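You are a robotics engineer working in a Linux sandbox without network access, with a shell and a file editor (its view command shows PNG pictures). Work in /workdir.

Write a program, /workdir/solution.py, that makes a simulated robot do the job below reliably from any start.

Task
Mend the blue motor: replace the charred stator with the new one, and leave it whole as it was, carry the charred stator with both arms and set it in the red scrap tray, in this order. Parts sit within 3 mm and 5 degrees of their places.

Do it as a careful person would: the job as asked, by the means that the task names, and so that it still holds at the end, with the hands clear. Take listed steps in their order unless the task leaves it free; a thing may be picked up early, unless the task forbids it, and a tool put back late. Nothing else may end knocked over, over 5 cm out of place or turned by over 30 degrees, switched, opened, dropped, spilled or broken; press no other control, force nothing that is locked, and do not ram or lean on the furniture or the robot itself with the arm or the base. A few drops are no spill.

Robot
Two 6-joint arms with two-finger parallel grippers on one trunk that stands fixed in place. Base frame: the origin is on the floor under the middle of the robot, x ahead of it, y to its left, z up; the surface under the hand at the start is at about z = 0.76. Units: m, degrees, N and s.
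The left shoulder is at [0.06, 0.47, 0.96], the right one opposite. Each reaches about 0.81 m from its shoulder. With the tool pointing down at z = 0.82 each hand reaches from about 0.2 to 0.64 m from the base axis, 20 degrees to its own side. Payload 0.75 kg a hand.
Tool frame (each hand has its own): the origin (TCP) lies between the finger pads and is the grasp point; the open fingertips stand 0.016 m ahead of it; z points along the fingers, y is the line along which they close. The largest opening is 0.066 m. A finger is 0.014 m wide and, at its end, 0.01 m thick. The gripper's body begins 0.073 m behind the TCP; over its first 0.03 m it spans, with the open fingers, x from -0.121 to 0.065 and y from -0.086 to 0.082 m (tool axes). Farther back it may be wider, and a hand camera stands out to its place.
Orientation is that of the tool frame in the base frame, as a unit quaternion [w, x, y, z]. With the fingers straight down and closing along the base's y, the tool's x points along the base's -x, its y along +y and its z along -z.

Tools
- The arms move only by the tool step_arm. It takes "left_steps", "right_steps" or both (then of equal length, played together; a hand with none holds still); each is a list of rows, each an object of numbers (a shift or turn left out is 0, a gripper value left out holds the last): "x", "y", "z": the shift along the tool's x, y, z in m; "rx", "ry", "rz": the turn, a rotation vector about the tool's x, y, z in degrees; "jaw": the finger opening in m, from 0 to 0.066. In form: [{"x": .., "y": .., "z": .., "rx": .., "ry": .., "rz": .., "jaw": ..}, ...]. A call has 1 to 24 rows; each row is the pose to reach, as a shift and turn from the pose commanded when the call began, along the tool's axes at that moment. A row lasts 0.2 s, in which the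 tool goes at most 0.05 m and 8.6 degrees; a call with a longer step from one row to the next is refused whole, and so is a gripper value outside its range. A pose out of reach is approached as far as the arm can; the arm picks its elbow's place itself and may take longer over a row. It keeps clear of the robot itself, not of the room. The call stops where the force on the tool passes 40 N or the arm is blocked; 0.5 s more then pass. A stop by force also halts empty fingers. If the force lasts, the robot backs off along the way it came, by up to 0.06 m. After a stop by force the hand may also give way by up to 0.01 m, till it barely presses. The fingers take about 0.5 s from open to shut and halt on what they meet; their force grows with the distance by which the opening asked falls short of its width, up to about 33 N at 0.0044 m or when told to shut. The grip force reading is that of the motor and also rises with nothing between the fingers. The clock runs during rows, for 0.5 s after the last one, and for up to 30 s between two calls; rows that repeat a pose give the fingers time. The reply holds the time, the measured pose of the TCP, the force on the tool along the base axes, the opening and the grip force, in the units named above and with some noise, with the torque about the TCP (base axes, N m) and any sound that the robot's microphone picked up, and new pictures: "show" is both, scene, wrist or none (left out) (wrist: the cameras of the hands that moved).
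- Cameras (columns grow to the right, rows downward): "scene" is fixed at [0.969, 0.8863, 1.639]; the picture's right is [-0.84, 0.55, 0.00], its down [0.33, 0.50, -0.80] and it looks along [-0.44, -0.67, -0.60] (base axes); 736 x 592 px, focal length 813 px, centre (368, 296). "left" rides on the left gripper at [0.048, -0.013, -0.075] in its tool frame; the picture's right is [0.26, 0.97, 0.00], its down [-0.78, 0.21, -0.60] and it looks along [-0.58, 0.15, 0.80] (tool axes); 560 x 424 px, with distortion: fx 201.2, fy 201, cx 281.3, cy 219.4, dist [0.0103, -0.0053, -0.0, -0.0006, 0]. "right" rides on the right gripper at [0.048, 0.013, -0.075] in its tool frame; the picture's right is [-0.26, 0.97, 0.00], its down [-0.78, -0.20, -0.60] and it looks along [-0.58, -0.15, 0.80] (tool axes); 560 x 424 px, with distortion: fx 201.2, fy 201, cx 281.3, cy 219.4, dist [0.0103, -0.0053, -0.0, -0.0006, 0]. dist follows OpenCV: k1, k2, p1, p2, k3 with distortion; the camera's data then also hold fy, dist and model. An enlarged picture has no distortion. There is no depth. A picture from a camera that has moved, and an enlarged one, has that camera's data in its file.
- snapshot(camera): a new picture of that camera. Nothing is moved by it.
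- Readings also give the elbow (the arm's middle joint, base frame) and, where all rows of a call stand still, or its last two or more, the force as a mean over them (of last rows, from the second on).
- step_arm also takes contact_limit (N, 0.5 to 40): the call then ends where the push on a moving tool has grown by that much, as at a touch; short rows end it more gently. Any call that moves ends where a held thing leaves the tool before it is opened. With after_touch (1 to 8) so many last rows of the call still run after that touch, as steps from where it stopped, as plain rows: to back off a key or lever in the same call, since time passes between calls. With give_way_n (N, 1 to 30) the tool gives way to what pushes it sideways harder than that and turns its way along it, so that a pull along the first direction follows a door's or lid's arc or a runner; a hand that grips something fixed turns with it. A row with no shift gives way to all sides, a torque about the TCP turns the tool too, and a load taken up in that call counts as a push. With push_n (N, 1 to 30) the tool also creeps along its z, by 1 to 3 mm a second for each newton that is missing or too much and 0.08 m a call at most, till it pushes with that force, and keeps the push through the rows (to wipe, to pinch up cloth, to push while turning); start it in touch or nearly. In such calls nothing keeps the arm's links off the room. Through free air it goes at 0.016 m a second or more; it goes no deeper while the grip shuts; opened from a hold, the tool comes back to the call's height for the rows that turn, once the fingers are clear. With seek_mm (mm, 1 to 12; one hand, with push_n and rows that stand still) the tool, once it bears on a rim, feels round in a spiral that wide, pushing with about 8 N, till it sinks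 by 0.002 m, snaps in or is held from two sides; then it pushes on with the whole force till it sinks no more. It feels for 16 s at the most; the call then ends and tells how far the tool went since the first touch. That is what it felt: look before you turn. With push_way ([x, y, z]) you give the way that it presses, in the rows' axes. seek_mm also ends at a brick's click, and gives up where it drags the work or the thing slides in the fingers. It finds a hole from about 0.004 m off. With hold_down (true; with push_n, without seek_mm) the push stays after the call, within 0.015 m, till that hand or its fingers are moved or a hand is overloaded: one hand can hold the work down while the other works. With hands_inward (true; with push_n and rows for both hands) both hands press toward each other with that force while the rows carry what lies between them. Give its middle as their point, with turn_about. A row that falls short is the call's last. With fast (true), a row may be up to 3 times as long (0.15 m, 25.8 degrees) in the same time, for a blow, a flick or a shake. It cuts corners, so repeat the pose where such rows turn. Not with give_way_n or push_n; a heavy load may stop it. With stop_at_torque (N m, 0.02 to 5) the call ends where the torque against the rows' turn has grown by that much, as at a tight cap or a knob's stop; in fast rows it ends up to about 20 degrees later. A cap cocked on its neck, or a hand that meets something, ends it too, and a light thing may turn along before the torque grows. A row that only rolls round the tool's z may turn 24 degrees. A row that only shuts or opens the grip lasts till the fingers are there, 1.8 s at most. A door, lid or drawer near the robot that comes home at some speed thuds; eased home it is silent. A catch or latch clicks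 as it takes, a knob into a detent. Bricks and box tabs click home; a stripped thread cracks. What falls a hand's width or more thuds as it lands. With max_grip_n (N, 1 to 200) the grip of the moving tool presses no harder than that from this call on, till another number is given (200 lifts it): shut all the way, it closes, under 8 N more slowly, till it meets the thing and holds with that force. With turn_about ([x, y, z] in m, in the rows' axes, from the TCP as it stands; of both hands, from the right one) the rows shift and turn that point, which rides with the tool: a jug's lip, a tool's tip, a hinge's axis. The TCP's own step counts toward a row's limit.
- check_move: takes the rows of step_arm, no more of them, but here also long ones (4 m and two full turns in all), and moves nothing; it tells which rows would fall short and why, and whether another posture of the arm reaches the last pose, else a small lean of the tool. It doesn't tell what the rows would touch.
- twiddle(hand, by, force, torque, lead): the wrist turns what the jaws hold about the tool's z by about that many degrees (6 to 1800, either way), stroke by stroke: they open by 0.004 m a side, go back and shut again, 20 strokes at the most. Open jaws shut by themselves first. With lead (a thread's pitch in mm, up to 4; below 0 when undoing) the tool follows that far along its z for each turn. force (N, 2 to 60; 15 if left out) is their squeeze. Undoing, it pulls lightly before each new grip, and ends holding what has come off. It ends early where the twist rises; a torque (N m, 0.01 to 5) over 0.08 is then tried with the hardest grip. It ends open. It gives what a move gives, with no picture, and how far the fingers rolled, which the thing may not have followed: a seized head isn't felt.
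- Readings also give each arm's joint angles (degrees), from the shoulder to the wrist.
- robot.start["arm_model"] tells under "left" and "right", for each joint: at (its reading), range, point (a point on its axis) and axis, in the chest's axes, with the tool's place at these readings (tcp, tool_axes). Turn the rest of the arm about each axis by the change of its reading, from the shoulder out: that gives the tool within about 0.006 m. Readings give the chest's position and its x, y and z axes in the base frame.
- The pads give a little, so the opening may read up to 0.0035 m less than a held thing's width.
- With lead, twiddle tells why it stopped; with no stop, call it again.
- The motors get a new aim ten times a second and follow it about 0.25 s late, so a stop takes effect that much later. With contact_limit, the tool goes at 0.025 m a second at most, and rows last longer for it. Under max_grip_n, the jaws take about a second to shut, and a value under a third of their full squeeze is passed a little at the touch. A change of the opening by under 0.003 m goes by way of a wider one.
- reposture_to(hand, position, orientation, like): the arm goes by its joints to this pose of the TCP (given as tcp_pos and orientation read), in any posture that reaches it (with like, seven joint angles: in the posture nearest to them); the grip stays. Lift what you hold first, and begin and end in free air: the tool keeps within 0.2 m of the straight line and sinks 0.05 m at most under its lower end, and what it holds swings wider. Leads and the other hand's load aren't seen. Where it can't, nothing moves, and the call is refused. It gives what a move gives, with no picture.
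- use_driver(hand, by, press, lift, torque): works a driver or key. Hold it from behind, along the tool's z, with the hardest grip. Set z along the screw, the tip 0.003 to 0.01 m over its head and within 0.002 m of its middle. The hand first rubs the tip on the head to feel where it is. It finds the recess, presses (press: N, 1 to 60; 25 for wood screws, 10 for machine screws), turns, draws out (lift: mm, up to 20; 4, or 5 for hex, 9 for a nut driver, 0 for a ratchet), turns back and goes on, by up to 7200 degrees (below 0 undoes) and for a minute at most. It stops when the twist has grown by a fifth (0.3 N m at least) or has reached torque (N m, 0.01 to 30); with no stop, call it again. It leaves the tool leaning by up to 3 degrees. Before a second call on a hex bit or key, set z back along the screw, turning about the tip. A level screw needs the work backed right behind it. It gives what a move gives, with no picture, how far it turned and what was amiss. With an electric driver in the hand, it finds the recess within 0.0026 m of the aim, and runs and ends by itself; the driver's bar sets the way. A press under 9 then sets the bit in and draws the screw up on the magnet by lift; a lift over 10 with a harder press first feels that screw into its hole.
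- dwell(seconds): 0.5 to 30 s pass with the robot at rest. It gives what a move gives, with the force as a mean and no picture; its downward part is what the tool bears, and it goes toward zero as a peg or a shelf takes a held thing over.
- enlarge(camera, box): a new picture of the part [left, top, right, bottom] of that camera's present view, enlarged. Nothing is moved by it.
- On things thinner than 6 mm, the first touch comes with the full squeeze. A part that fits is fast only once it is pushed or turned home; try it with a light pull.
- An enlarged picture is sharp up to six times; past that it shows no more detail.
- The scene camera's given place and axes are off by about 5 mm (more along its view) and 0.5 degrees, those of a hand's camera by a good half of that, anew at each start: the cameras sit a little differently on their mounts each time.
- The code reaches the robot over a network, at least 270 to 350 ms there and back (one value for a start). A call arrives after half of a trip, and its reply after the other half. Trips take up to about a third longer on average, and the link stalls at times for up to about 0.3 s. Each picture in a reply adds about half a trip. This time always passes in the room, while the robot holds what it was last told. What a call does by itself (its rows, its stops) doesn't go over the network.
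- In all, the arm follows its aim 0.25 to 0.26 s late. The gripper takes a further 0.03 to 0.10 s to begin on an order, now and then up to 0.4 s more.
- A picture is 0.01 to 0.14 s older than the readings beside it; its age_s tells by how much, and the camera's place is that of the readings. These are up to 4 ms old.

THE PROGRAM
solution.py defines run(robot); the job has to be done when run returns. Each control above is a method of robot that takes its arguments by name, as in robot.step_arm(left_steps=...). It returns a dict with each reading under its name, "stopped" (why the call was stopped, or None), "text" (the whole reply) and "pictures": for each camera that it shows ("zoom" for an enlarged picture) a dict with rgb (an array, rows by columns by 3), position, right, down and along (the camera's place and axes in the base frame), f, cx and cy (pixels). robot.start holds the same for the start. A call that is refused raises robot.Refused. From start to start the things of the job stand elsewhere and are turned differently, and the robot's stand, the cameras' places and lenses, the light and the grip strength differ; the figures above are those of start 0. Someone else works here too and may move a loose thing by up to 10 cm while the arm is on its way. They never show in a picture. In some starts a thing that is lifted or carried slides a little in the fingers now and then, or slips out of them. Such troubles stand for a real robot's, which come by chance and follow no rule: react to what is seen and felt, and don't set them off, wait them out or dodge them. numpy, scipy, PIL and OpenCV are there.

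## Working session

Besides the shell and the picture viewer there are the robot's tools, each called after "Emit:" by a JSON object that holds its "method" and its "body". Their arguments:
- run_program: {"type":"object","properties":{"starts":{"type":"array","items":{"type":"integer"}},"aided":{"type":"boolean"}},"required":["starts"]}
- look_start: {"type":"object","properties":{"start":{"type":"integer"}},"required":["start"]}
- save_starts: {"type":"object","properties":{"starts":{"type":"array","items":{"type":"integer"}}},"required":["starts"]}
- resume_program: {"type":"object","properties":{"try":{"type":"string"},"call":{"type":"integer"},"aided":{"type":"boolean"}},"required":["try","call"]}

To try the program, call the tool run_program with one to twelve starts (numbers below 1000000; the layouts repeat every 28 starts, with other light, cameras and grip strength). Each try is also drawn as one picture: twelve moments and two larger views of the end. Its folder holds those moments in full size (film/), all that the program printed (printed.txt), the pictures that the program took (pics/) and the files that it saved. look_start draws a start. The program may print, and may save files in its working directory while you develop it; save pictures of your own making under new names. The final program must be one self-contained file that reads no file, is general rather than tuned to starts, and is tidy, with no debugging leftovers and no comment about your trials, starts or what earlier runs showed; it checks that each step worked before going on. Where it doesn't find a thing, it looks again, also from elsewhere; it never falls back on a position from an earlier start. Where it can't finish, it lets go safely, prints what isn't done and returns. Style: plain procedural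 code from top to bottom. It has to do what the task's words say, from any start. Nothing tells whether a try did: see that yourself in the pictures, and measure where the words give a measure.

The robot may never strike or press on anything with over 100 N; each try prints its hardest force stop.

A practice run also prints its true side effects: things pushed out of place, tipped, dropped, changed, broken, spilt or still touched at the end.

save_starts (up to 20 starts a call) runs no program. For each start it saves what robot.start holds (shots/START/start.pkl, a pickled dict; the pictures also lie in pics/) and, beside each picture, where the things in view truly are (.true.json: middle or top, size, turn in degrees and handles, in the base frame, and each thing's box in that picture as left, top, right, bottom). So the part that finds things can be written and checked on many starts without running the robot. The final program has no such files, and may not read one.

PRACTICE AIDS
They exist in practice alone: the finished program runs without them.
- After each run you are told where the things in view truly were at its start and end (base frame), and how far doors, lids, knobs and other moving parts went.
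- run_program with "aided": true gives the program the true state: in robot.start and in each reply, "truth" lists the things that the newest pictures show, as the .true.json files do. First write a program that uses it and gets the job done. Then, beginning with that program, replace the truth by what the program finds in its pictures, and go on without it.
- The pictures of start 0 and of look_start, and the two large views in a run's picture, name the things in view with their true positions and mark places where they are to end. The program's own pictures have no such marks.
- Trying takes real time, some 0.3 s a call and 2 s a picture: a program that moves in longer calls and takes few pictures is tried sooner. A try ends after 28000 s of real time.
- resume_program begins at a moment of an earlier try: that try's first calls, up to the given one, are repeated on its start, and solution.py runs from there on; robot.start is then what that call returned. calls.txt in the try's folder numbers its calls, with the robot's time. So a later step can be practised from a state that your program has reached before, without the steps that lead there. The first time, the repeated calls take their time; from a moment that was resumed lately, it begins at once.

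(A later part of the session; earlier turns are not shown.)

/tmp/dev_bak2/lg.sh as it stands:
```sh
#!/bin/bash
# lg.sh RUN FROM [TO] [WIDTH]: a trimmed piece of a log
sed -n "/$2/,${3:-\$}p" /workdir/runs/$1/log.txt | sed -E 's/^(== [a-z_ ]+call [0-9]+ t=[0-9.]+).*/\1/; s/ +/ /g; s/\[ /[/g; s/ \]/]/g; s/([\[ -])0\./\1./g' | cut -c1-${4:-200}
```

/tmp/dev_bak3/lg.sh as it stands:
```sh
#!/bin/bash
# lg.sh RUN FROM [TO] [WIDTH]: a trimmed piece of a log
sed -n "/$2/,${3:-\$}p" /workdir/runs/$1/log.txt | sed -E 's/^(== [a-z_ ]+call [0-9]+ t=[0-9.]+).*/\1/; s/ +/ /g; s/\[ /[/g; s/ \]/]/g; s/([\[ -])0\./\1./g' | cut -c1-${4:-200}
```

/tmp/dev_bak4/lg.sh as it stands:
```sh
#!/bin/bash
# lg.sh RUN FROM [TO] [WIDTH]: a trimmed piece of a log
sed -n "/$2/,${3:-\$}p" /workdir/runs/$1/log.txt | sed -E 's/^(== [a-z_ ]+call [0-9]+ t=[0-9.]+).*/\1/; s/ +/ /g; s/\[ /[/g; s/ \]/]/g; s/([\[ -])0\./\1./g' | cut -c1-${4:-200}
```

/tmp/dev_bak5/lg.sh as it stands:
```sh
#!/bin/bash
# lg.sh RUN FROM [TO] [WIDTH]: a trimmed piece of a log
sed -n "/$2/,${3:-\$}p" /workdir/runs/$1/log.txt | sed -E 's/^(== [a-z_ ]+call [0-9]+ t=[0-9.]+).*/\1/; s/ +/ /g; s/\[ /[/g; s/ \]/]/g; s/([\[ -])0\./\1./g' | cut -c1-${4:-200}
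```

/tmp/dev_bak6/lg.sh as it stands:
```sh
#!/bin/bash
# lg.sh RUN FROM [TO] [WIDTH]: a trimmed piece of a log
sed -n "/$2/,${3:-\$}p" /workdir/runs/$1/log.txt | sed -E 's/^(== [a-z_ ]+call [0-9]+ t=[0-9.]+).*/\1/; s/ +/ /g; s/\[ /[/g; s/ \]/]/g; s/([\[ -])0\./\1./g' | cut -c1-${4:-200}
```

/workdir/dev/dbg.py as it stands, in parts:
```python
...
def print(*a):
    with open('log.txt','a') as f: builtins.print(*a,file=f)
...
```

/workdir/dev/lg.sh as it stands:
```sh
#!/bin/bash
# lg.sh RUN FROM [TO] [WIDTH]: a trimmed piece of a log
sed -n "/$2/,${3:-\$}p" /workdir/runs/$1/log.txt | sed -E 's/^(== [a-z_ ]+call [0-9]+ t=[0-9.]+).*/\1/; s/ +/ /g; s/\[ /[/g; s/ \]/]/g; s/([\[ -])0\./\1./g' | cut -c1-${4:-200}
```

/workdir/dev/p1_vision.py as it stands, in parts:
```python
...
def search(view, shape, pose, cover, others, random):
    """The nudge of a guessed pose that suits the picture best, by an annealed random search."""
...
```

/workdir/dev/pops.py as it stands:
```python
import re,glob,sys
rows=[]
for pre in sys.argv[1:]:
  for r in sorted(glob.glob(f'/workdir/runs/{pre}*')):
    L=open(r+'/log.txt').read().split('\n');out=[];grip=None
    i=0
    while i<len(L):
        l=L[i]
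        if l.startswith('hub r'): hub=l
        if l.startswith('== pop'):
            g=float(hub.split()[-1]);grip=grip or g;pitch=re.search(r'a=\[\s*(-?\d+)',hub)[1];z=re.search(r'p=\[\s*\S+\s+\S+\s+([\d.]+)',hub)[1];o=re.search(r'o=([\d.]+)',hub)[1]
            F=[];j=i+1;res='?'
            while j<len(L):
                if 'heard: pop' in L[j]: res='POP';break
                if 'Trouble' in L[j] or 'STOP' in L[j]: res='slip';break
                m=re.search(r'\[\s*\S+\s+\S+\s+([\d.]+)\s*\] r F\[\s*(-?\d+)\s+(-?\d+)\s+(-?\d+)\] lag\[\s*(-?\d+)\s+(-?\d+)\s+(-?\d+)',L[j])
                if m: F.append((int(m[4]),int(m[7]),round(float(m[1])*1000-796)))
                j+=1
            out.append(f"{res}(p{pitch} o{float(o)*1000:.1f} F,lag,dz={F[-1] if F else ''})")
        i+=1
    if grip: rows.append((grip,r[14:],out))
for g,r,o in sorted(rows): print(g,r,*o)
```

```bash
cd /workdir; python3 dev/pops.py 042 043 049; grep -h "^hub r" runs/039*/log.txt | head -3
```

```text
20.0 042_start36 slip(p-24 o43.8 F,lag,dz=(-20, 50, 5)) POP(p-11 o42.5 F,lag,dz=(-14, 34, 1))
20.0 043_start49 slip(p-24 o43.0 F,lag,dz=(-19, 49, 6)) slip(p-13 o43.5 F,lag,dz=(-16, 40, 5)) POP(p-23 o42.8 F,lag,dz=(-19, 44, 1))
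20.4 049_start24 POP(p-24 o42.6 F,lag,dz=(-21, 38, 2))
20.8 049_start103 slip(p-25 o44.1 F,lag,dz=(-23, 56, 4)) slip(p-11 o44.1 F,lag,dz=(-18, 44, 6)) slip(p-24 o43.8 F,lag,dz=(-23, 55, 5)) slip(p-12 o43.6 F,lag,dz=(-18, 44, 6)) POP(p-24 o43.1 F,lag,dz=(-22, 51, 4))
21.2 042_start42 slip(p-24 o43.9 F,lag,dz=(-21, 55, 5)) slip(p-14 o43.4 F,lag,dz=(-19, 49, 6)) POP(p-23 o42.4 F,lag,dz=(-20, 45, 0))
21.2 043_start24 POP(p-24 o42.6 F,lag,dz=(-17, 35, 0))
21.3 042_start47 slip(p-25 o43.9 F,lag,dz=(-15, 41, 4)) slip(p-11 o43.8 F,lag,dz=(-16, 40, 5)) slip(p-23 o43.8 F,lag,dz=(-20, 50, 5)) POP(p-11 o42.9 F,lag,dz=(-17, 38, 2))
23.1 049_start100 POP(p-23 o43.3 F,lag,dz=(-17, 44, 1))
23.2 049_start109 slip(p-24 o43.8 F,lag,dz=(-17, 39, 6)) slip(p-13 o43.6 F,lag,dz=(-17, 39, 6)) POP(p-24 o42.4 F,lag,dz=(-20, 39, 1))
23.3 043_start26 POP(p-24 o43.1 F,lag,dz=(-20, 38, 2))
25.9 042_start33 slip(p-24 o43.7 F,lag,dz=(-21, 55, 5)) slip(p-13 o43.3 F,lag,dz=(-10, 35, 10)) POP(p-23 o42.3 F,lag,dz=(-19, 44, 1))
25.9 042_start37 POP(p-24 o43.7 F,lag,dz=(-20, 45, 0))
26.3 043_start33 slip(p-24 o43.4 F,lag,dz=(-22, 55, 5)) slip(p-13 o43.6 F,lag,dz=(-18, 41, 4)) POP(p-24 o42.4 F,lag,dz=(-20, 44, 1))
26.4 043_start28 POP(p-24 o43.5 F,lag,dz=(-18, 39, 1))
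26.6 043_start72 POP(p-24 o42.9 F,lag,dz=(-19, 45, 0))
26.8 043_start3 POP(p-23 o43.2 F,lag,dz=(-25, 48, 2))
27.3 042_start72 POP(p-24 o43.2 F,lag,dz=(-20, 50, 0))
27.8 043_start18 POP(p-24 o42.9 F,lag,dz=(-20, 39, 1))
30.8 049_start107 POP(p-23 o44.0 F,lag,dz=(-18, 40, 0)) POP(p-13 o43.1 F,lag,dz=(-17, 35, 0))
32.8 043_start76 POP(p-24 o43.4 F,lag,dz=(-23, 52, 3))
32.9 043_start25 slip(p-24 o43.4 F,lag,dz=(-27, 56, 4)) POP(p-12 o43.4 F,lag,dz=(-20, 39, 1))
32.9 049_start105 POP(p-23 o43.2 F,lag,dz=(-19, 44, 1))
33.0 042_start45 POP(p-23 o43.9 F,lag,dz=(-17, 39, 1))
33.1 042_start38 POP(p-25 o43.9 F,lag,dz=(-22, 49, 1))
33.1 042_start71 POP(p-24 o43.7 F,lag,dz=(-20, 45, 0))
33.2 042_start77 POP(p-24 o43.5 F,lag,dz=(-20, 44, 1))
33.2 043_start71 POP(p-24 o43.5 F,lag,dz=(-20, 45, 0))
33.2 049_start102 POP(p-24 o42.8 F,lag,dz=(-20, 39, 1)) POP(p-12 o43.0 F,lag,dz=(-20, 38, 2))
33.2 049_start106 POP(p-24 o43.6 F,lag,dz=(-20, 39, 1))
33.3 042_start76 POP(p-24 o43.3 F,lag,dz=(-24, 57, 3))
33.3 049_start108 slip(p-24 o43.1 F,lag,dz=(-9, 28, 17)) POP(p-23 o42.7 F,lag,dz=(-21, 40, 0)) POP(p-11 o42.2 F,lag,dz=(-18, 35, 0))
33.4 043_start12 POP(p-24 o43.3 F,lag,dz=(-21, 40, 0))
33.4 049_start110 POP(p-24 o43.3 F,lag,dz=(-20, 38, 2))
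33.6 042_start51 POP(p-24 o43.9 F,lag,dz=(-22, 50, 0))
33.6 049_start101 POP(p-24 o43.7 F,lag,dz=(-19, 45, 0))
hub r t=117.0 p=[ 0.5015 -0.2553  0.8443] a=[-24   0  -1] F=[-3 -1 18] o=0.0442 lag=[ -4   0 -10] w=28 21.1
hub r t=182.7 p=[ 0.4388 -0.1497  0.8441] a=[-11   0   0] F=[-7 -4 19] o=0.043 lag=[ -2  -3 -11] w=48 20.7
hub r t=453.1 p=[ 0.5087 -0.3723  0.8076] a=[ -6  -3 -28] F=[-8 -3 23] o=0.0428 lag=[ -3   0 -10] w=47 20.5
```

```bash
cd /workdir; cat > dev/flats.py <<'P'
import re,glob,sys,numpy as np
rows=[]
for pre in sys.argv[1:]:
  for r in sorted(glob.glob(f'/workdir/runs/{pre}*')):
    L=open(r+'/log.txt').read().split('\n');yaw=None
    for l in L:
        m=re.search(r'FOUND (motor|cover) .*? y(-?[\d.]+) t([\d.]+) T top.*y(-?\d+) t(\d+)',l)
        if m: yaw=float(m[2]);ty=float(m[4]);name=m[1]
        if l.startswith('hub r') and yaw is not None:
            p=[float(x) for x in re.search(r'p=\[(.*?)\]',l)[1].split()];a=[int(x) for x in re.search(r'a=\[(.*?)\]',l)[1].split()];o=float(re.search(r'o=([\d.]+)',l)[1])
            hy=np.degrees(np.arctan2(p[1]+0.47,p[0]-0.06))-a[2]
            if o>0.04: rows.append(((yaw-hy)%30,o*1000,float(l.split()[-1]),name))
import matplotlib;matplotlib.use('Agg');import matplotlib.pyplot as P
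R=np.array([r[:3] for r in rows]);P.figure(figsize=(8,4));P.scatter(R[:,0],R[:,1],c=R[:,2]);P.colorbar();P.savefig('/workdir/dev/m1.png')
P
python3 dev/flats.py 042 043 049 || echo nompl; for s in 102 107 108 110; do echo "#### $s"; grep -B7 -m1 "cover slipped" runs/049_start$s/log.txt | sed -E 's/ +/ /g; s/\[ /[/g; s/ \]/]/g; s/([\[ -])0\./\1./g' | cut -c1-130; done
```

```text
nompl
#### 102
 g 49 [.4354 -.1441 .7966] r F[4 4 -11] lag[6 5 24] o42.3 T top [.435 -.145 .796] y-70 t0 | bott [.435 -.145 .76] y-70 t0
 g 50 [.4336 -.1459 .7966] r F[5 5 -14] lag[8 6 29] o42.3 T top [.434 -.147 .796] y-70 t0 | bott [.434 -.147 .76] y-70 t0
 g 51 [.4322 -.1471 .7969] r F[5 5 -18] lag[9 8 34] o42.3 T top [.432 -.148 .796] y-70 t0 | bott [.432 -.148 .76] y-70 t0
 g 52 [.4305 -.1487 .7969] r F[5 4 -20] lag[11 9 39] o42.3 T top [.43 -.15 .796] y-70 t0 | bott [.43 -.15 .76] y-70 t0
 TEXT 73.2 heard: pop
 g 53 [.4366 -.1455 .8201] r F[1 0 -1] lag[5 6 21] o14.5 T top [.43 -.15 .797] y-70 t0 | bott [.43 -.15 .76] y-70 t0
 g 54 [.435 -.1468 .8206] r F[11 9 -5] lag[3 5 26] o14.5 T top [.429 -.151 .797] y-70 t0 | bott [.43 -.15 .76] y-70 t0
Trouble: the cover slipped out of the fingers
#### 107
 g 87 [.4821 -.1386 .7959] r F[9 8 -11] lag[5 3 25] o44.0 T top [.48 -.143 .796] y-89 t0 | bott [.48 -.143 .76] y-89 t0
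 g 88 [.4808 -.1396 .796] r F[9 7 -13] lag[6 4 30] o44.0 T top [.479 -.144 .796] y-89 t0 | bott [.479 -.144 .76] y-89 t0
 g 89 [.4786 -.1412 .796] r F[8 8 -15] lag[8 6 35] o44.0 T top [.476 -.146 .796] y-89 t0 | bott [.476 -.146 .76] y-89 t0
 g 90 [.4763 -.1432 .796] r F[6 4 -18] lag[10 8 40] o44.0 T top [.474 -.148 .796] y-89 t0 | bott [.474 -.148 .76] y-89 t0
 TEXT 132.2 heard: pop
 g 91 [.481 -.1387 .8179] r F[5 4 -1] lag[6 4 23] o14.2 T top [.473 -.148 .797] y-88 t0 | bott [.474 -.148 .76] y-89 t0
 g 92 [.4786 -.1412 .8183] r F[12 9 -6] lag[5 3 31] o14.2 T top [.472 -.149 .797] y-90 t0 | bott [.473 -.149 .76] y-90 t0
Trouble: the cover slipped out of the fingers
#### 108
 g 146 [.4268 -.1516 .7959] r F[6 6 -15] lag[8 7 30] o42.4 T top [.423 -.157 .796] y-100 t0 | bott [.423 -.157 .76] y-98 t0
 g 147 [.425 -.1532 .7957] r F[5 4 -18] lag[10 8 35] o42.4 T top [.421 -.158 .796] y-100 t0 | bott [.421 -.158 .76] y-98 t0
 g 148 [.4232 -.1547 .796] r F[4 5 -21] lag[12 10 40] o42.4 T top [.419 -.16 .796] y-100 t0 | bott [.419 -.16 .76] y-98 t0
 TEXT 221.1 heard: pop
 g 149 [.4262 -.152 .8142] r F[0 0 -9] lag[9 7 27] o42.4 T top [.422 -.157 .814] y-100 t1 | bott [.419 -.16 .76] y-98 t0
 g 150 [.4283 -.1495 .8309] r F[6 5 -6] lag[5 3 22] o42.4 T top [.426 -.154 .831] y-100 t4 | bott [.419 -.16 .76] y-98 t0
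 g 151 [.4232 -.1542 .8479] r F[5 4 -8] lag[7 5 30] o14.3 T top [.418 -.162 .797] y-98 t0 | bott [.418 -.161 .76] y-98 t0
Trouble: the cover slipped out of the fingers
#### 110
hub r t=385.3 p=[.5069 -.3788 .8067] a=[-6 -2 -23] F=[-6 -1 22] o=0.0425 lag=[-2 -1 -9] w=47 32.3
 V 57 c241 scene cover 1.06 [.5087 -.3773 .7615] lean [.1 -.1]
 FOUND gripped cover [.5073 -.3771 .76] y-103.0 t0.2 T top [.505 -.38 .76] y-103 t0
== cover gripped call 241 t=385.3 top [.505 -.38 .76] y-103 t0 | bott [.422 -.147 .76] y-96 t0 | char [.429 .082 .7595] y-82 t0 | 
 g 242 [.4952 -.3798 .7783] r F[0 0 -9] lag[10 2 23] o42.2 T top [.492 -.383 .778] y-102 t1 | bott [.422 -.147 .76] y-96 t0
 g 243 [.5041 -.3782 .8042] r F[4 0 -7] lag[10 2 22] o42.2 T top [.502 -.381 .803] y-102 t2 | bott [.422 -.147 .76] y-96 t0
 g 244 [.5089 -.3769 .8326] r F[0 0 -5] lag[7 2 20] o0.0 T top [.505 -.382 .76] y-101 t0 | bott [.422 -.147 .76] y-96 t0
Trouble: the cover slipped out of the fingersTraceback (most recent call last):
  File "/workdir/dev/flats.py", line 13, in <module>
    import matplotlib;matplotlib.use('Agg');import matplotlib.pyplot as P
    ^^^^^^^^^^^^^^^^^
ModuleNotFoundError: No module named 'matplotlib'
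```

```bash
cd /workdir; sed -i '/^import matplotlib/,$d' dev/flats.py; cat >> dev/flats.py <<'P'
R=np.array([r[:3] for r in rows])
for a in range(0,30,2):
    s=R[(R[:,0]>=a)&(R[:,0]<a+2)];print(a,np.sort(s[:,1]).round(1))
P
python3 dev/flats.py 042 043 049
```

```text
0 [43.5 43.6 43.7 43.9 43.9 43.9 43.9 44. ]
2 [43.6 43.6 43.7 43.8 43.8 43.9 43.9 44.  44.1]
4 [42.7 43.  43.2 43.3 43.3 43.4 43.4 43.4 43.5 43.7 43.7 43.8 43.9]
6 [42.8 42.9 43.  43.1 43.2 43.4 43.5 43.5 43.8 43.8]
8 [42.6 43.  43.2 43.3 43.5 43.6 43.6]
10 [42.3 42.6 42.9 43.  43.1 43.6 44.7]
12 [42.2 42.4 42.5 42.5 42.5 42.5 42.5 42.5 42.7 42.7 42.8 42.8 43.  43.4]
14 [42.  42.  42.4 42.4 42.4 42.5 42.5 42.5 42.5 42.6 42.6 42.6 42.6]
16 [42.1 42.3 42.3 42.4 42.4 42.4 42.5 42.6 42.9]
18 [42.4 42.4 42.5 42.6 42.6 42.6 43.  43.2]
20 [42.4 42.4 42.7 42.8 42.8 42.9 43.  43.1 43.1 43.2 43.3]
22 [42.6 42.7 43.1 43.2 43.3 43.5]
24 [43.2 43.2 43.5 43.6]
26 [43.4 43.5 43.6 43.7 43.7 43.8 44.1]
28 [43.7 43.8 43.8 43.8]
```

```bash
cd /workdir; cat > dev/slips.py <<'P'
import re,glob,sys
for pre in sys.argv[1:]:
  for r in sorted(glob.glob(f'/workdir/runs/{pre}*')):
    try: L=open(r+'/log.txt').read().split('\n')
    except: continue
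    T={}
    for l in open(r+'/calls.txt'):
        m=re.match(r'\s*(\d+)\D+([\d.]+)',l)
        if m: T[int(m[1])]=float(m[2])
    step='';lift=None;prev=None;n=0
    for i,l in enumerate(L):
        m=re.match(r'== (\w+_\w+)',l)
        if m: step=m[1];lift=None;prev=None
        m=re.match(r'\s+g (\d+) \[\s*(\S+)\s+(\S+)\s+([\d.]+)\s*\](.*) T',l)
        if m:
            os_=[float(x) for x in re.findall(r' o([\d.]+)',m[5])];c=int(m[1]);p=[float(m[k]) for k in (2,3,4)]
            if prev is None: z0=p[2] if len(os_)==2 else (0.796 if p[2]>0.79 else 0.76)
            if lift is None and p[2]>z0+0.008: lift=c
            if prev and any((a>38 and b<38) or (11<a<25 and b<11) for a,b in zip(prev[0],os_)):
                print(r[14:],step,'call',c,'after lift s',round(T.get(c,0)-T.get(lift or c,0),1),'calls',c-(lift or c),'from',prev[1],'to',p,os_)
            prev=os_,p
P
head -3 runs/049_start24/calls.txt; python3 dev/slips.py 034 039 042 043 049
```

```text
1 1.8 s reposture_to
2 3.6 s reposture_to
3 4.0 s snapshot
034_start27 open_motor call 96 after lift s 4.1 calls 2 from [0.4297, -0.1488, 0.8044] to [0.4277, -0.1523, 0.8294] [14.5]
034_start27 open_motor call 129 after lift s 0.0 calls 0 from [0.4194, -0.1578, 0.8038] to [0.4219, -0.1593, 0.809] [32.4]
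034_start5 open_motor call 91 after lift s 4.8 calls 2 from [0.4714, -0.143, 0.8053] to [0.473, -0.1423, 0.8167] [14.5]
039_start46 open_motor call 57 after lift s 16.0 calls 6 from [0.4334, -0.147, 0.9316] to [0.4967, -0.3682, 0.9417] [0.0]
039_start49 put_in_new call 174 after lift s 2.9 calls 2 from [0.6068, 0.0057, 0.8074] to [0.61, -0.0001, 0.8185] [0.0, 14.5]
042_start71 take_out_charred call 136 after lift s 25.0 calls 12 from [0.4687, 0.0021, 0.8228] to [0.4675, 0.0198, 0.8216] [14.6, 0.0]
042_start71 take_out_charred call 147 after lift s 48.9 calls 23 from [0.4707, 0.1071, 0.8129] to [0.4672, 0.1064, 0.7807] [14.5, 0.0]
042_start76 make_way call 349 after lift s 2.8 calls 2 from [0.4784, 0.1021, 0.7814] to [0.4787, 0.0995, 0.7906] [0.2, 14.2]
042_start76 scrap_charred call 420 after lift s 13.5 calls 9 from [0.4715, -0.0191, 0.8151] to [0.4722, 0.0091, 0.8208] [14.4, 0.0]
043_start12 open_motor call 95 after lift s 20.5 calls 8 from [0.5081, -0.3783, 0.8115] to [0.508, -0.3789, 0.805] [0.3]
043_start18 close_motor call 214 after lift s 2.5 calls 1 from [0.4921, -0.381, 0.7816] to [0.5028, -0.3795, 0.812] [0.1]
043_start24 close_motor call 283 after lift s 30.2 calls 13 from [0.4306, -0.1474, 0.9259] to [0.4332, -0.1503, 0.9166] [0.0]
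043_start49 take_out_charred call 256 after lift s 6.5 calls 5 from [0.4775, -0.1356, 0.8038] to [0.4785, -0.1332, 0.812] [14.6, 0.2]
049_start102 open_motor call 53 after lift s 0.0 calls 0 from [0.4305, -0.1487, 0.7969] to [0.4366, -0.1455, 0.8201] [14.5]
049_start103 open_motor call 181 after lift s 0.0 calls 0 from [0.4674, -0.1434, 0.8012] to [0.4768, -0.1346, 0.8273] [14.5]
049_start107 open_motor call 91 after lift s 0.0 calls 0 from [0.4763, -0.1432, 0.796] to [0.481, -0.1387, 0.8179] [14.2]
049_start107 take_out_charred call 166 after lift s 4.7 calls 3 from [0.4776, -0.1414, 0.7848] to [0.4787, -0.1402, 0.7831] [14.4, 0.0]
049_start107 make_way call 425 after lift s 3.2 calls 2 from [0.4806, 0.0968, 0.7797] to [0.4805, 0.0973, 0.7711] [0.0, 14.2]
049_start108 open_motor call 151 after lift s 3.8 calls 2 from [0.4283, -0.1495, 0.8309] to [0.4232, -0.1542, 0.8479] [14.3]
049_start110 close_motor call 244 after lift s 4.5 calls 2 from [0.5041, -0.3782, 0.8042] to [0.5089, -0.3769, 0.8326] [0.0]
049_start110 make_way call 410 after lift s 14.8 calls 6 from [0.428, 0.0154, 0.7916] to [0.4243, -0.024, 0.7869] [0.0, 14.4]
049_start24 take_out_charred call 126 after lift s 4.1 calls 3 from [0.4247, -0.1461, 0.7913] to [0.4241, -0.1457, 0.7823] [14.3, 0.0]
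```

```bash
cd /workdir; dev/lg.sh 049_start101 "== close_motor call 213" "/cover gripped/" 170 | cut -c1-170; echo; echo ======107; dev/lg.sh 049_start107 " g 163 " "/call 226/" 170 | grep -vE "^ V " | cut -c1-175 | head -60
```

```text
== close_motor call 213 t=347.9
 V 49 c216 scene cover 1.34 [.5515 -.3675 .762] lean [. -.]
 FOUND cover [.5509 -.3698 .76] y-89.0 t0.0 T top [.556 -.362 .76] y-89 t0
 V 50 c217 scene housing 1.32 [.4797 -.1333 .7625] lean [. -.]
 FOUND housing [.4788 -.1355 .76] y-88.0 t0.0 T bott [.482 -.126 .76] y-88 t0
 V 51 c218 scene stator 1.31 [.479 -.1356 .7648] lean [. -.]
 FOUND new stator [.4791 -.1354 .765] y-87.6 t0.0 T new [.482 -.126 .7645] y-88 t0
 V 52 c221 hand cover 1.12 [.5571 -.3631 .7596] lean [.2 .1]
 V 53 c223 hand cover 1.14 [.5571 -.3601 .7592] lean [.1 -.8]
 V 54 c225 hand cover .21 [.5642 -.3942 .7546] lean [-.1 3.9]
Trouble: the right hand doesn't see the cover
== close_motor call 228 t=370.3
 V 55 c231 scene cover 1.36 [.5669 -.4227 .7636] lean [. -.1]
 FOUND cover [.566 -.4271 .76] y-90.0 t0.1 T top [.572 -.42 .76] y-90 t0
 V 56 c232 scene housing 1.32 [.4797 -.1333 .7625] lean [. -.]
 FOUND housing [.4788 -.1355 .76] y-88.0 t0.0 T bott [.482 -.126 .76] y-88 t0
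 V 57 c233 scene stator 1.30 [.479 -.1356 .7648] lean [. -.]
 FOUND new stator [.4791 -.1354 .765] y-87.6 t0.0 T new [.482 -.126 .7645] y-88 t0
 V 58 c236 hand cover 1.10 [.5645 -.4171 .7596] lean [2.3 -.6]
 V 59 c238 hand cover 1.15 [.5719 -.4166 .7592] lean [.2 -.8]
 V 60 c240 hand cover 1.11 [.5725 -.4193 .7584] lean [-. -.5]
down r t=389.4 p=[.5733 -.4189 .8065] a=[-8 -5 -31] F=[-4 0 7] o=0.0559 lag=[3 0 1] w=55
down r t=390.6 p=[.5749 -.4194 .8063] a=[-8 -5 -31] F=[-9 -1 16] o=0.056 lag=[2 0 -5] w=54
down r t=391.9 p=[.577 -.4194 .8062] a=[-9 -5 -31] F=[-7 -1 20] o=0.0565 lag=[-1 1 -11] w=54
 STOP 393.0 stopped in row 1 (right hand): the force on the tool passed its limit at 40 N (the readings are from after the stop); the commanded pose is now the measured o
hub r t=394.8 p=[.5788 -.419 .8072] a=[-9 -5 -31] F=[1 -1 0] o=0.0426 lag=[0 0 0] w=54 32.4
 V 61 c247 scene cover 1.15 [.5721 -.4251 .7621] lean [. -.1]
 FOUND gripped cover [.5716 -.4276 .76] y-91.0 t0.1 T top [.577 -.42 .76] y-91 t0
== cover gripped call 247 t=394.8

======107
 g 163 [.4772 -.1441 .7745] l F[8 -12 -8] lag[4 -3 41] o14.4 r F[10 7 -12] lag[5 6 36] o14.8 T char [.475 -.146 .7745] y-94 t1 | bott [.474 -.146 .76] y-92 t0
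 g 164 [.4776 -.1414 .7848] l F[8 -13 -14] lag[6 -5 53] o14.4 r F[2 1 -6] lag[4 3 22] o13.3 T char [.473 -.144 .7715] y-93 t1 | bott [.474 -.146 .76] y-92 t0
slid -.025700000000000056
 STOP 250.7 stopped in row 4 (right hand): the held thing left the tool; the commanded pose is now the measured one
 g 166 [.4787 -.1402 .7831] l F[0 1 -1] lag[0 0 0] o14.4 r F[2 2 2] lag[0 0 0] o0.0 T char [.474 -.143 .7715] y-92 t1 | bott [.474 -.146 .76] y-92 t0
Trouble: a hand doesn't get to its place
 STOP 262.9 stopped in row 2 (right hand): the force on the tool passed its limit at 40 N (the readings are from after the stop) (hand on the other arm); the commanded po
 g 174 [.4802 -.135 .7598] l F[0 2 0] lag[0 0 0] o14.4 r F[-5 -4 5] lag[0 0 0] o39.8 T char [.475 -.139 .7725] y-90 t2 | bott [.474 -.143 .76] y-91 t0
slid .024800000000000155
== take_out_charred call 178 t=269.0
 FOUND charred stator [.4719 -.1397 .765] y-90.2 t9.8 T char [.477 -.152 .7685] y-90 t10
at shaft r t=296.4 p=[.4794 -.1597 .8982] a=[-42 1 1] F=[-4 -3 1] o=0.0404 lag=[4 5 8] w=10 [.4804 -.1592 .8987]
at shaft l t=296.4 p=[.4839 -.1604 .8545] a=[-76 0 0] F=[-8 12 4] o=0.0402 lag=[4 -1 14] w=-10 [.4842 -.1583 .8556]
 FOUND gripped charred stator [.4719 -.1397 .765] y-90.2 t9.8 T char [.476 -.155 .7655] y-89 t2
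== gripped call 198 t=301.1
 g 199 [.4691 -.1428 .7649] l F[9 -15 -8] lag[6 -2 40] o14.3 r F[5 4 -11] lag[7 4 33] o14.5 T char [.471 -.145 .7645] y-87 t0 | bott [.471 -.145 .76] y-92 t0
 g 200 [.47 -.1428 .769] l F[4 -6 -5] lag[8 -3 48] o14.3 r F[8 8 -13] lag[9 3 40] o14.5 T char [.472 -.145 .7685] y-87 t0 | bott [.472 -.145 .76] y-91 t0
 g 201 [.4735 -.1427 .7763] l F[3 -6 -6] lag[7 -4 44] o14.3 r F[8 7 -13] lag[8 2 37] o14.6 T char [.475 -.145 .7755] y-88 t0 | bott [.472 -.146 .76] y-91 t0
 g 202 [.4716 -.1446 .7805] l F[0 -2 -8] lag[9 -3 47] o14.3 r F[2 3 -16] lag[10 3 40] o14.5 T char [.473 -.147 .7805] y-88 t1 | bott [.472 -.146 .76] y-91 t0
 g 203 [.4728 -.1452 .7843] l F[0 -1 -8] lag[8 -3 48] o14.3 r F[3 2 -16] lag[10 4 40] o14.5 T char [.474 -.148 .7835] y-88 t1 | bott [.472 -.146 .76] y-91 t0
 g 204 [.4743 -.1447 .7881] l F[3 -5 -8] lag[8 -2 48] o14.3 r F[2 3 -15] lag[8 4 41] o14.5 T char [.476 -.148 .7875] y-87 t1 | bott [.472 -.146 .76] y-91 t0
 g 205 [.4742 -.145 .7932] l F[3 -6 -8] lag[7 -2 47] o14.3 r F[4 2 -14] lag[8 4 39] o14.5 T char [.476 -.148 .7925] y-88 t1 | bott [.472 -.146 .76] y-91 t0
 g 206 [.4747 -.145 .7998] l F[9 -14 -9] lag[6 -1 45] o14.3 r F[2 3 -15] lag[7 5 38] o14.5 T char [.477 -.148 .7995] y-88 t1 | bott [.472 -.146 .76] y-91 t0
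 g 207 [.4746 -.1445 .8065] l F[9 -13 -10] lag[5 -1 45] o14.3 r F[5 2 -14] lag[6 5 38] o14.5 T char [.477 -.148 .8065] y-88 t1 | bott [.472 -.146 .76] y-91 t0
 g 208 [.4743 -.1443 .8127] l F[10 -15 -10] lag[4 -1 45] o14.3 r F[3 2 -14] lag[5 4 38] o14.5 T char [.476 -.148 .8125] y-88 t1 | bott [.472 -.146 .76] y-91 t0
 g 209 [.474 -.1443 .8183] l F[7 -9 -9] lag[4 -1 46] o14.3 r F[3 1 -14] lag[5 5 39] o14.5 T char [.476 -.148 .8175] y-88 t1 | bott [.472 -.146 .76] y-91 t0
 g 210 [.4732 -.1113 .8338] l F[8 -12 -5] lag[4 0 32] o14.3 r F[-6 -6 -10] lag[7 7 25] o14.5 T char [.476 -.114 .8335] y-85 t1 | bott [.472 -.146 .76] y-91 t0
 g 211 [.4741 -.0755 .8289] l F[9 -11 -7] lag[4 0 35] o14.3 r F[-7 -6 -8] lag[5 6 24] o14.5 T char [.476 -.079 .8265] y-84 t0 | bott [.472 -.146 .76] y-91 t0
 g 212 [.4735 -.0404 .8241] l F[8 -11 -9] lag[4 0 36] o14.3 r F[-7 -6 -7] lag[6 5 25] o14.6 T char [.475 -.044 .8225] y-82 t1 | bott [.472 -.146 .76] y-91 t0
 g 213 [.4733 -.0047 .8197] l F[8 -10 -9] lag[4 -1 37] o14.3 r F[-6 -7 -6] lag[7 5 25] o14.6 T char [.475 -.009 .8175] y-80 t1 | bott [.472 -.146 .76] y-91 t0
 g 214 [.4751 .0304 .8208] l F[9 -7 -9] lag[3 -1 34] o14.3 r F[-7 -10 -6] lag[6 5 26] o14.6 T char [.477 .026 .8165] y-78 t0 | bott [.472 -.146 .76] y-91 t0
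 g 215 [.4749 .0664 .8202] l F[7 -8 -12] lag[3 -2 36] o14.3 r F[-7 -7 -4] lag[6 4 23] o14.4 T char [.476 .062 .8145] y-75 t1 | bott [.472 -.146 .76] y-91 t0
 g 216 [.4752 .1027 .821] l F[9 -7 -14] lag[2 -3 35] o14.3 r F[-9 -10 -3] lag[5 2 22] o14.5 T char [.477 .098 .8155] y-73 t0 | bott [.472 -.146 .76] y-91 t0
 g 217 [.4758 .1082 .8108] l F[2 0 -5] lag[1 -7 20] o14.3 r F[-1 1 3] lag[5 -1 8] o14.4 T char [.478 .103 .8055] y-73 t1 | bott [.472 -.146 .76] y-91 t0
 g 218 [.4721 .1076 .783] l F[-4 3 -4] lag[5 -8 23] o14.3 r F[-6 -6 1] lag[7 -3 10] o14.4 T char [.473 .103 .7775] y-73 t2 | bott [.472 -.146 .76] y-91 t0
 g 219 [.4738 .1065 .7654] l F[-5 4 -1] lag[4 -9 20] o14.3 r F[-1 0 3] lag[7 -3 8] o14.5 T char [.475 .102 .7605] y-73 t1 | bott [.472 -.146 .76] y-91 t0
 g 220 [.477 .1052 .7651] l F[-6 7 2] lag[2 -8 15] o14.3 r F[-2 -1 7] lag[5 -2 2] o14.5 T char [.478 .101 .7595] y-73 t0 | bott [.472 -.146 .76] y-91 t0
 g 221 [.4779 .1057 .7655] l F[-4 5 6] lag[-1 -9 8] o14.3 r F[-4 -5 8] lag[2 -2 -4] o14.5 T char [.479 .102 .7595] y-73 t0 | bott [.472 -.146 .76] y-91 t0
 g 222 [.4785 .1044 .7651] l F[-7 8 8] lag[-3 -8 3] o14.3 r F[-4 -5 9] lag[-1 -1 -10] o14.5 T char [.479 .101 .7595] y-73 t1 | bott [.472 -.146 .76] y-91 t0
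 g 223 [.4787 .1045 .765] l F[-4 6 10] lag[-6 -7 -3] o14.3 r F[-5 -7 13] lag[-4 -1 -15] o14.5 T char [.479 .101 .7595] y-73 t1 | bott [.472 -.146 .76] y-91 t0
== take_out_charred call 226 t=358.8
```

```bash
cd /workdir; dev/lg.sh 049_start110 " g 406 " "/call 459/" 170 | grep -vE "^ V " | cut -c1-150 | head -24; echo ====107b; dev/lg.sh 049_start107 " g 422 " "/ g 440/" 150 | grep -vE "^ V " | head -14; echo ====24;  dev/lg.sh 049_start24 " g 123 " "/ g 140/" 150 | grep -vE "^ V " | head -12; echo ===100;  dev/lg.sh 049_start100 "call 206" "/== turn_new/" 150 | grep -B6 -A6 STOP
```

```text
 g 406 [.4307 .0832 .7895] l F[2 -3 -13] lag[8 -4 37] o14.6 r F[4 8 -11] lag[7 2 41] o14.4 T char [.428 .084 .7895] y-83 t1 | bott [.512 -.203 .76] y-
 g 407 [.4318 .048 .7987] l F[-5 6 0] lag[4 -6 17] o14.2 r F[8 10 -14] lag[4 4 44] o14.4 T char [.428 .047 .7875] y-85 t2 | bott [.512 -.203 .76] y-95
slid .022800000000000042
 g 409 [.428 .0154 .7916] l F[-8 8 -7] lag[5 -7 24] o14.2 r F[5 8 -8] lag[3 1 28] o14.4 T char [.426 .015 .7915] y-87 t1 | bott [.512 -.203 .76] y-95 
 STOP 660.8 stopped in row 12 (left hand): the held thing left the tool; the commanded pose is now the measured one
 g 410 [.4243 -.024 .7869] l F[-1 1 0] lag[0 0 0] o0.0 r F[0 1 -6] lag[0 0 0] o14.4 T char [.419 -.026 .7775] y-89 t3 | bott [.512 -.203 .76] y-95 t0
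Trouble: a hand doesn't get to its place
 g 418 [.4166 -.0387 .7503] l F[-8 12 32] lag[-22 15 -69] o39.5 r F[0 -3 -30] lag[4 15 40] o14.4 T char [.415 -.039 .7605] y-90 t1 | bott [.512 -.203 
slid -.017900000000000027
 STOP 675.1 stopped in row 3 (left hand): the force on the tool passed its limit at 40 N (the readings are from after the stop) (hand on the other arm
 g 420 [.42 -.0371 .7411] l F[1 -1 6] lag[0 2 -6] o40.0 r F[-7 -8 9] lag[0 1 -6] o14.4 T char [.418 -.038 .7605] y-90 t2 | bott [.512 -.203 .76] y-95 
== make_way call 424 t=683.6
 FOUND charred stator [.419 -.0379 .76] y-96.0 t0.1 T char [.416 -.039 .7595] y-91 t0
at shaft l t=711.3 p=[.4206 -.0371 .8859] a=[-49 1 1] F=[-4 7 2] o=0.0401 lag=[4 -6 12] w=10 [.421 -.0381 .8861]
at shaft r t=711.3 p=[.4209 -.0385 .8457] a=[-76 0 0] F=[-3 -4 4] o=0.0405 lag=[3 3 9] w=-48 [.42 -.0384 .8477]
 FOUND gripped charred stator [.4192 -.0379 .76] y-96.0 t0.1 T char [.416 -.039 .7595] y-91 t0
== gripped call 443 t=712.6
 g 444 [.4161 -.0386 .7598] l F[2 -3 -9] lag[7 -4 34] o14.3 r F[5 7 -15] lag[7 3 32] o14.5 T char [.413 -.039 .7595] y-91 t0 | bott [.512 -.203 .76] y
 g 445 [.4174 -.0394 .7712] l F[3 -8 -7] lag[8 -3 38] o14.3 r F[6 8 -16] lag[7 4 35] o14.5 T char [.415 -.04 .7715] y-92 t1 | bott [.512 -.203 .76] y-
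 g 446 [.4192 -.0387 .7817] l F[5 -8 -9] lag[8 -3 39] o14.3 r F[3 4 -15] lag[7 5 36] o14.5 T char [.417 -.039 .7815] y-92 t1 | bott [.512 -.203 .76] y
 g 447 [.4195 -.0374 .7912] l F[1 -2 -10] lag[7 -3 40] o14.3 r F[4 7 -16] lag[6 4 37] o14.5 T char [.417 -.038 .7905] y-91 t0 | bott [.512 -.203 .76] 
 g 448 [.426 -.0252 .8019] l F[6 -10 -3] lag[6 2 28] o14.3 r F[-4 -7 -5] lag[5 9 25] o14.5 T char [.423 -.026 .8015] y-91 t1 | bott [.512 -.203 .76] y
 g 449 [.4251 -.0202 .7998] l F[4 -7 -3] lag[6 2 26] o14.3 r F[-5 -6 -6] lag[5 9 23] o14.5 T char [.422 -.02 .7995] y-90 t1 | bott [.512 -.203 .76] y-
 g 450 [.4244 -.0156 .784] l F[-2 0 -4] lag[6 -2 17] o14.3 r F[-3 -5 0] lag[6 5 14] o14.5 T char [.421 -.016 .7835] y-90 t1 | bott [.512 -.203 .76] y-
====107b
 g 422 [.4757 .1017 .767] l F[4 -4 -13] lag[10 -5 41] o14.2 r F[8 11 -11] lag[7 2 41] o14.2 T char [.475 .101 .7665] y-72 t1 | bott [.541 -.219 .76] y
 g 423 [.4806 .0968 .7797] l F[5 -4 0] lag[6 -1 23] o13.5 r F[5 7 -13] lag[5 7 48] o14.2 T char [.479 .096 .7665] y-73 t2 | bott [.541 -.219 .76] y-95
slid .02510000000000001
 STOP 680.6 stopped in row 2 (left hand): the held thing left the tool; the commanded pose is now the measured one
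 g 425 [.4805 .0973 .7711] l F[3 0 2] lag[0 0 0] o0.0 r F[0 0 -2] lag[0 0 0] o14.2 T char [.476 .095 .7605] y-72 t2 | bott [.541 -.219 .76] y-95 t0
regrip l t=688.9 p=[.477 .0944 .8845] a=[-44 0 0] F=[1 0 5] o=0.0145 lag=[0 1 -2] w=12
 g 432 [.4784 .0977 .7813] l F[9 -8 -10] lag[5 -2 27] o14.5 r F[2 3 -10] lag[6 1 28] o14.2 T char [.478 .096 .7805] y-71 t2 | bott [.541 -.219 .76] y-
 g 433 [.4781 .1012 .7883] l F[5 -6 -13] lag[5 -2 31] o14.5 r F[2 5 -13] lag[7 0 31] o14.2 T char [.477 .1 .7875] y-70 t1 | bott [.541 -.219 .76] y-95
 g 434 [.4761 .0715 .8058] l F[-6 7 -5] lag[4 -8 15] o14.5 r F[6 10 -9] lag[7 -5 15] o14.2 T char [.474 .071 .8045] y-72 t1 | bott [.541 -.219 .76] y-
 g 435 [.4744 .0367 .8025] l F[-7 9 -5] lag[3 -8 14] o14.5 r F[6 8 -10] lag[7 -5 15] o14.2 T char [.472 .036 .8015] y-74 t1 | bott [.541 -.219 .76] y-
 g 436 [.4725 .0002 .7988] l F[-7 8 -5] lag[3 -6 14] o14.5 r F[5 9 -11] lag[6 -3 15] o14.2 T char [.471 . .7975] y-77 t0 | bott [.541 -.219 .76] y-95 
 g 437 [.4693 -.0204 .7951] l F[-7 8 -3] lag[3 -6 14] o14.5 r F[5 6 -10] lag[7 -4 14] o14.2 T char [.467 -.021 .7935] y-78 t0 | bott [.541 -.219 .76] 
 g 438 [.473 -.0259 .7825] l F[0 0 1] lag[0 -1 2] o14.5 r F[-4 -5 -2] lag[3 1 2] o14.2 T char [.471 -.026 .7815] y-78 t0 | bott [.541 -.219 .76] y-95 
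 g 439 [.4703 -.0215 .7636] l F[2 0 0] lag[0 -1 1] o14.5 r F[-6 -6 -2] lag[4 0 1] o14.2 T char [.468 -.021 .7625] y-78 t1 | bott [.541 -.219 .76] y-95
====24
 g 123 [.4204 -.1503 .7768] l F[6 -13 -8] lag[7 -1 39] o14.3 r F[3 2 -16] lag[10 6 34] o14.8 T char [.419 -.154 .7765] y-99 t1 | bott [.42 -.152 .76] 
 g 124 [.4247 -.1461 .7913] l F[3 -6 -10] lag[5 -4 47] o14.4 r F[1 1 -7] lag[6 2 20] o13.9 T char [.421 -.15 .7795] y-97 t1 | bott [.42 -.152 .76] y-9
slid -.02290000000000003
 STOP 192.0 stopped in row 1 (right hand): the held thing left the tool; the commanded pose is now the measured one
 g 126 [.4241 -.1457 .7823] l F[1 0 -6] lag[0 0 0] o14.3 r F[-1 -1 -1] lag[0 0 0] o0.0 T char [.419 -.149 .7725] y-96 t1 | bott [.42 -.152 .76] y-99 t
regrip r t=199.5 p=[.4212 -.1453 .9039] a=[-39 0 0] F=[1 0 4] o=0.0145 lag=[-2 -2 -6] w=15
 g 133 [.4205 -.1481 .8029] l F[4 -10 -11] lag[9 2 22] o14.3 r F[4 4 -12] lag[5 3 22] o14.6 T char [.418 -.152 .8015] y-96 t0 | bott [.414 -.151 .76] 
 g 134 [.4226 -.1477 .8216] l F[2 -9 -10] lag[8 1 22] o14.3 r F[2 3 -13] lag[4 2 23] o14.5 T char [.42 -.152 .8205] y-96 t0 | bott [.414 -.151 .76] y-
 g 135 [.425 -.1167 .8313] l F[5 -12 -7] lag[7 5 11] o14.3 r F[-5 -7 -9] lag[3 6 11] o14.5 T char [.422 -.121 .8305] y-94 t0 | bott [.414 -.151 .76] y
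 g 136 [.4269 -.082 .8278] l F[6 -10 -8] lag[6 5 11] o14.3 r F[-5 -7 -8] lag[2 7 10] o14.5 T char [.423 -.086 .8265] y-92 t1 | bott [.414 -.151 .76] y
 g 137 [.4272 -.0463 .8234] l F[6 -9 -10] lag[6 4 11] o14.3 r F[-5 -6 -6] lag[2 6 10] o14.5 T char [.424 -.051 .8225] y-90 t1 | bott [.414 -.151 .76] 
 g 138 [.4294 -.0102 .8197] l F[5 -9 -10] lag[5 3 12] o14.3 r F[-6 -8 -6] lag[1 5 10] o14.5 T char [.426 -.015 .8195] y-88 t1 | bott [.414 -.151 .76] 
===100
 g 229 [.6388 .0113 .8152] l F[-16 13 -10] lag[5 -4 40] o14.4 r F[0 2 -4] lag[7 -2 41] o14.4 T new [.639 .018 .8145] y-74 t1 | bott [.521 -.108 .76] y
 g 230 [.6423 .0088 .824] l F[-17 13 -10] lag[4 -4 38] o14.4 r F[5 4 -5] lag[6 -2 40] o14.4 T new [.642 .015 .8235] y-75 t0 | bott [.521 -.108 .76] y-
 g 231 [.6246 -.0205 .8256] l F[-16 13 -9] lag[3 -4 37] o14.3 r F[11 9 -6] lag[4 -1 39] o14.4 T new [.625 -.014 .8255] y-77 t1 | bott [.521 -.108 .76]
 g 232 [.6046 -.0489 .8255] l F[-3 3 -6] lag[2 -5 35] o14.3 r F[9 7 -6] lag[4 -1 37] o14.4 T new [.605 -.042 .8255] y-79 t0 | bott [.521 -.108 .76] y-
 g 233 [.5837 -.0766 .8258] l F[-5 5 -5] lag[1 -5 34] o14.3 r F[9 5 -9] lag[3 0 35] o14.3 T new [.584 -.069 .8255] y-82 t0 | bott [.521 -.108 .76] y-1
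 g 234 [.5606 -.1028 .8252] l F[-12 15 -6] lag[2 -4 32] o14.3 r F[8 5 -9] lag[4 1 34] o14.3 T new [.56 -.095 .8245] y-84 t1 | bott [.521 -.108 .76] y-
 STOP 399.0 stopped in row 12 (left hand): the force on the tool passed its limit at 40 N (the readings are from after the stop); the commanded pose i
 g 235 [.5265 -.1158 .7909] l F[0 0 -3] lag[0 0 0] o14.4 r F[-4 -2 -1] lag[0 0 0] o14.3 T new [.528 -.108 .7905] y-85 t2 | bott [.521 -.108 .76] y-112
 g 236 [.5274 -.1163 .7965] l F[-7 8 -7] lag[2 -3 17] o14.4 r F[7 6 -10] lag[2 -3 16] o14.3 T new [.528 -.108 .7955] y-85 t1 | bott [.521 -.108 .76] y
 g 237 [.5315 -.1208 .8206] l F[-9 12 -7] lag[0 -2 15] o14.4 r F[5 5 -10] lag[1 -3 14] o14.3 T new [.532 -.113 .8195] y-86 t1 | bott [.521 -.108 .76] 
 g 238 [.5222 -.1157 .8144] l F[14 -19 -5] lag[0 0 24] o14.3 r F[6 6 -15] lag[2 -1 23] o14.3 T new [.522 -.108 .8135] y-85 t2 | bott [.521 -.108 .76] 
 g 239 [.5235 -.117 .8252] l F[-5 5 -8] lag[2 -2 21] o14.3 r F[7 6 -12] lag[3 -3 20] o14.3 T new [.523 -.109 .8245] y-86 t1 | bott [.521 -.108 .76] y-
 g 240 [.5228 -.1166 .8232] l F[14 -18 -3] lag[1 2 21] o14.3 r F[2 2 -13] lag[2 1 21] o14.3 T new [.523 -.109 .8225] y-86 t1 | bott [.521 -.108 .76] y
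```

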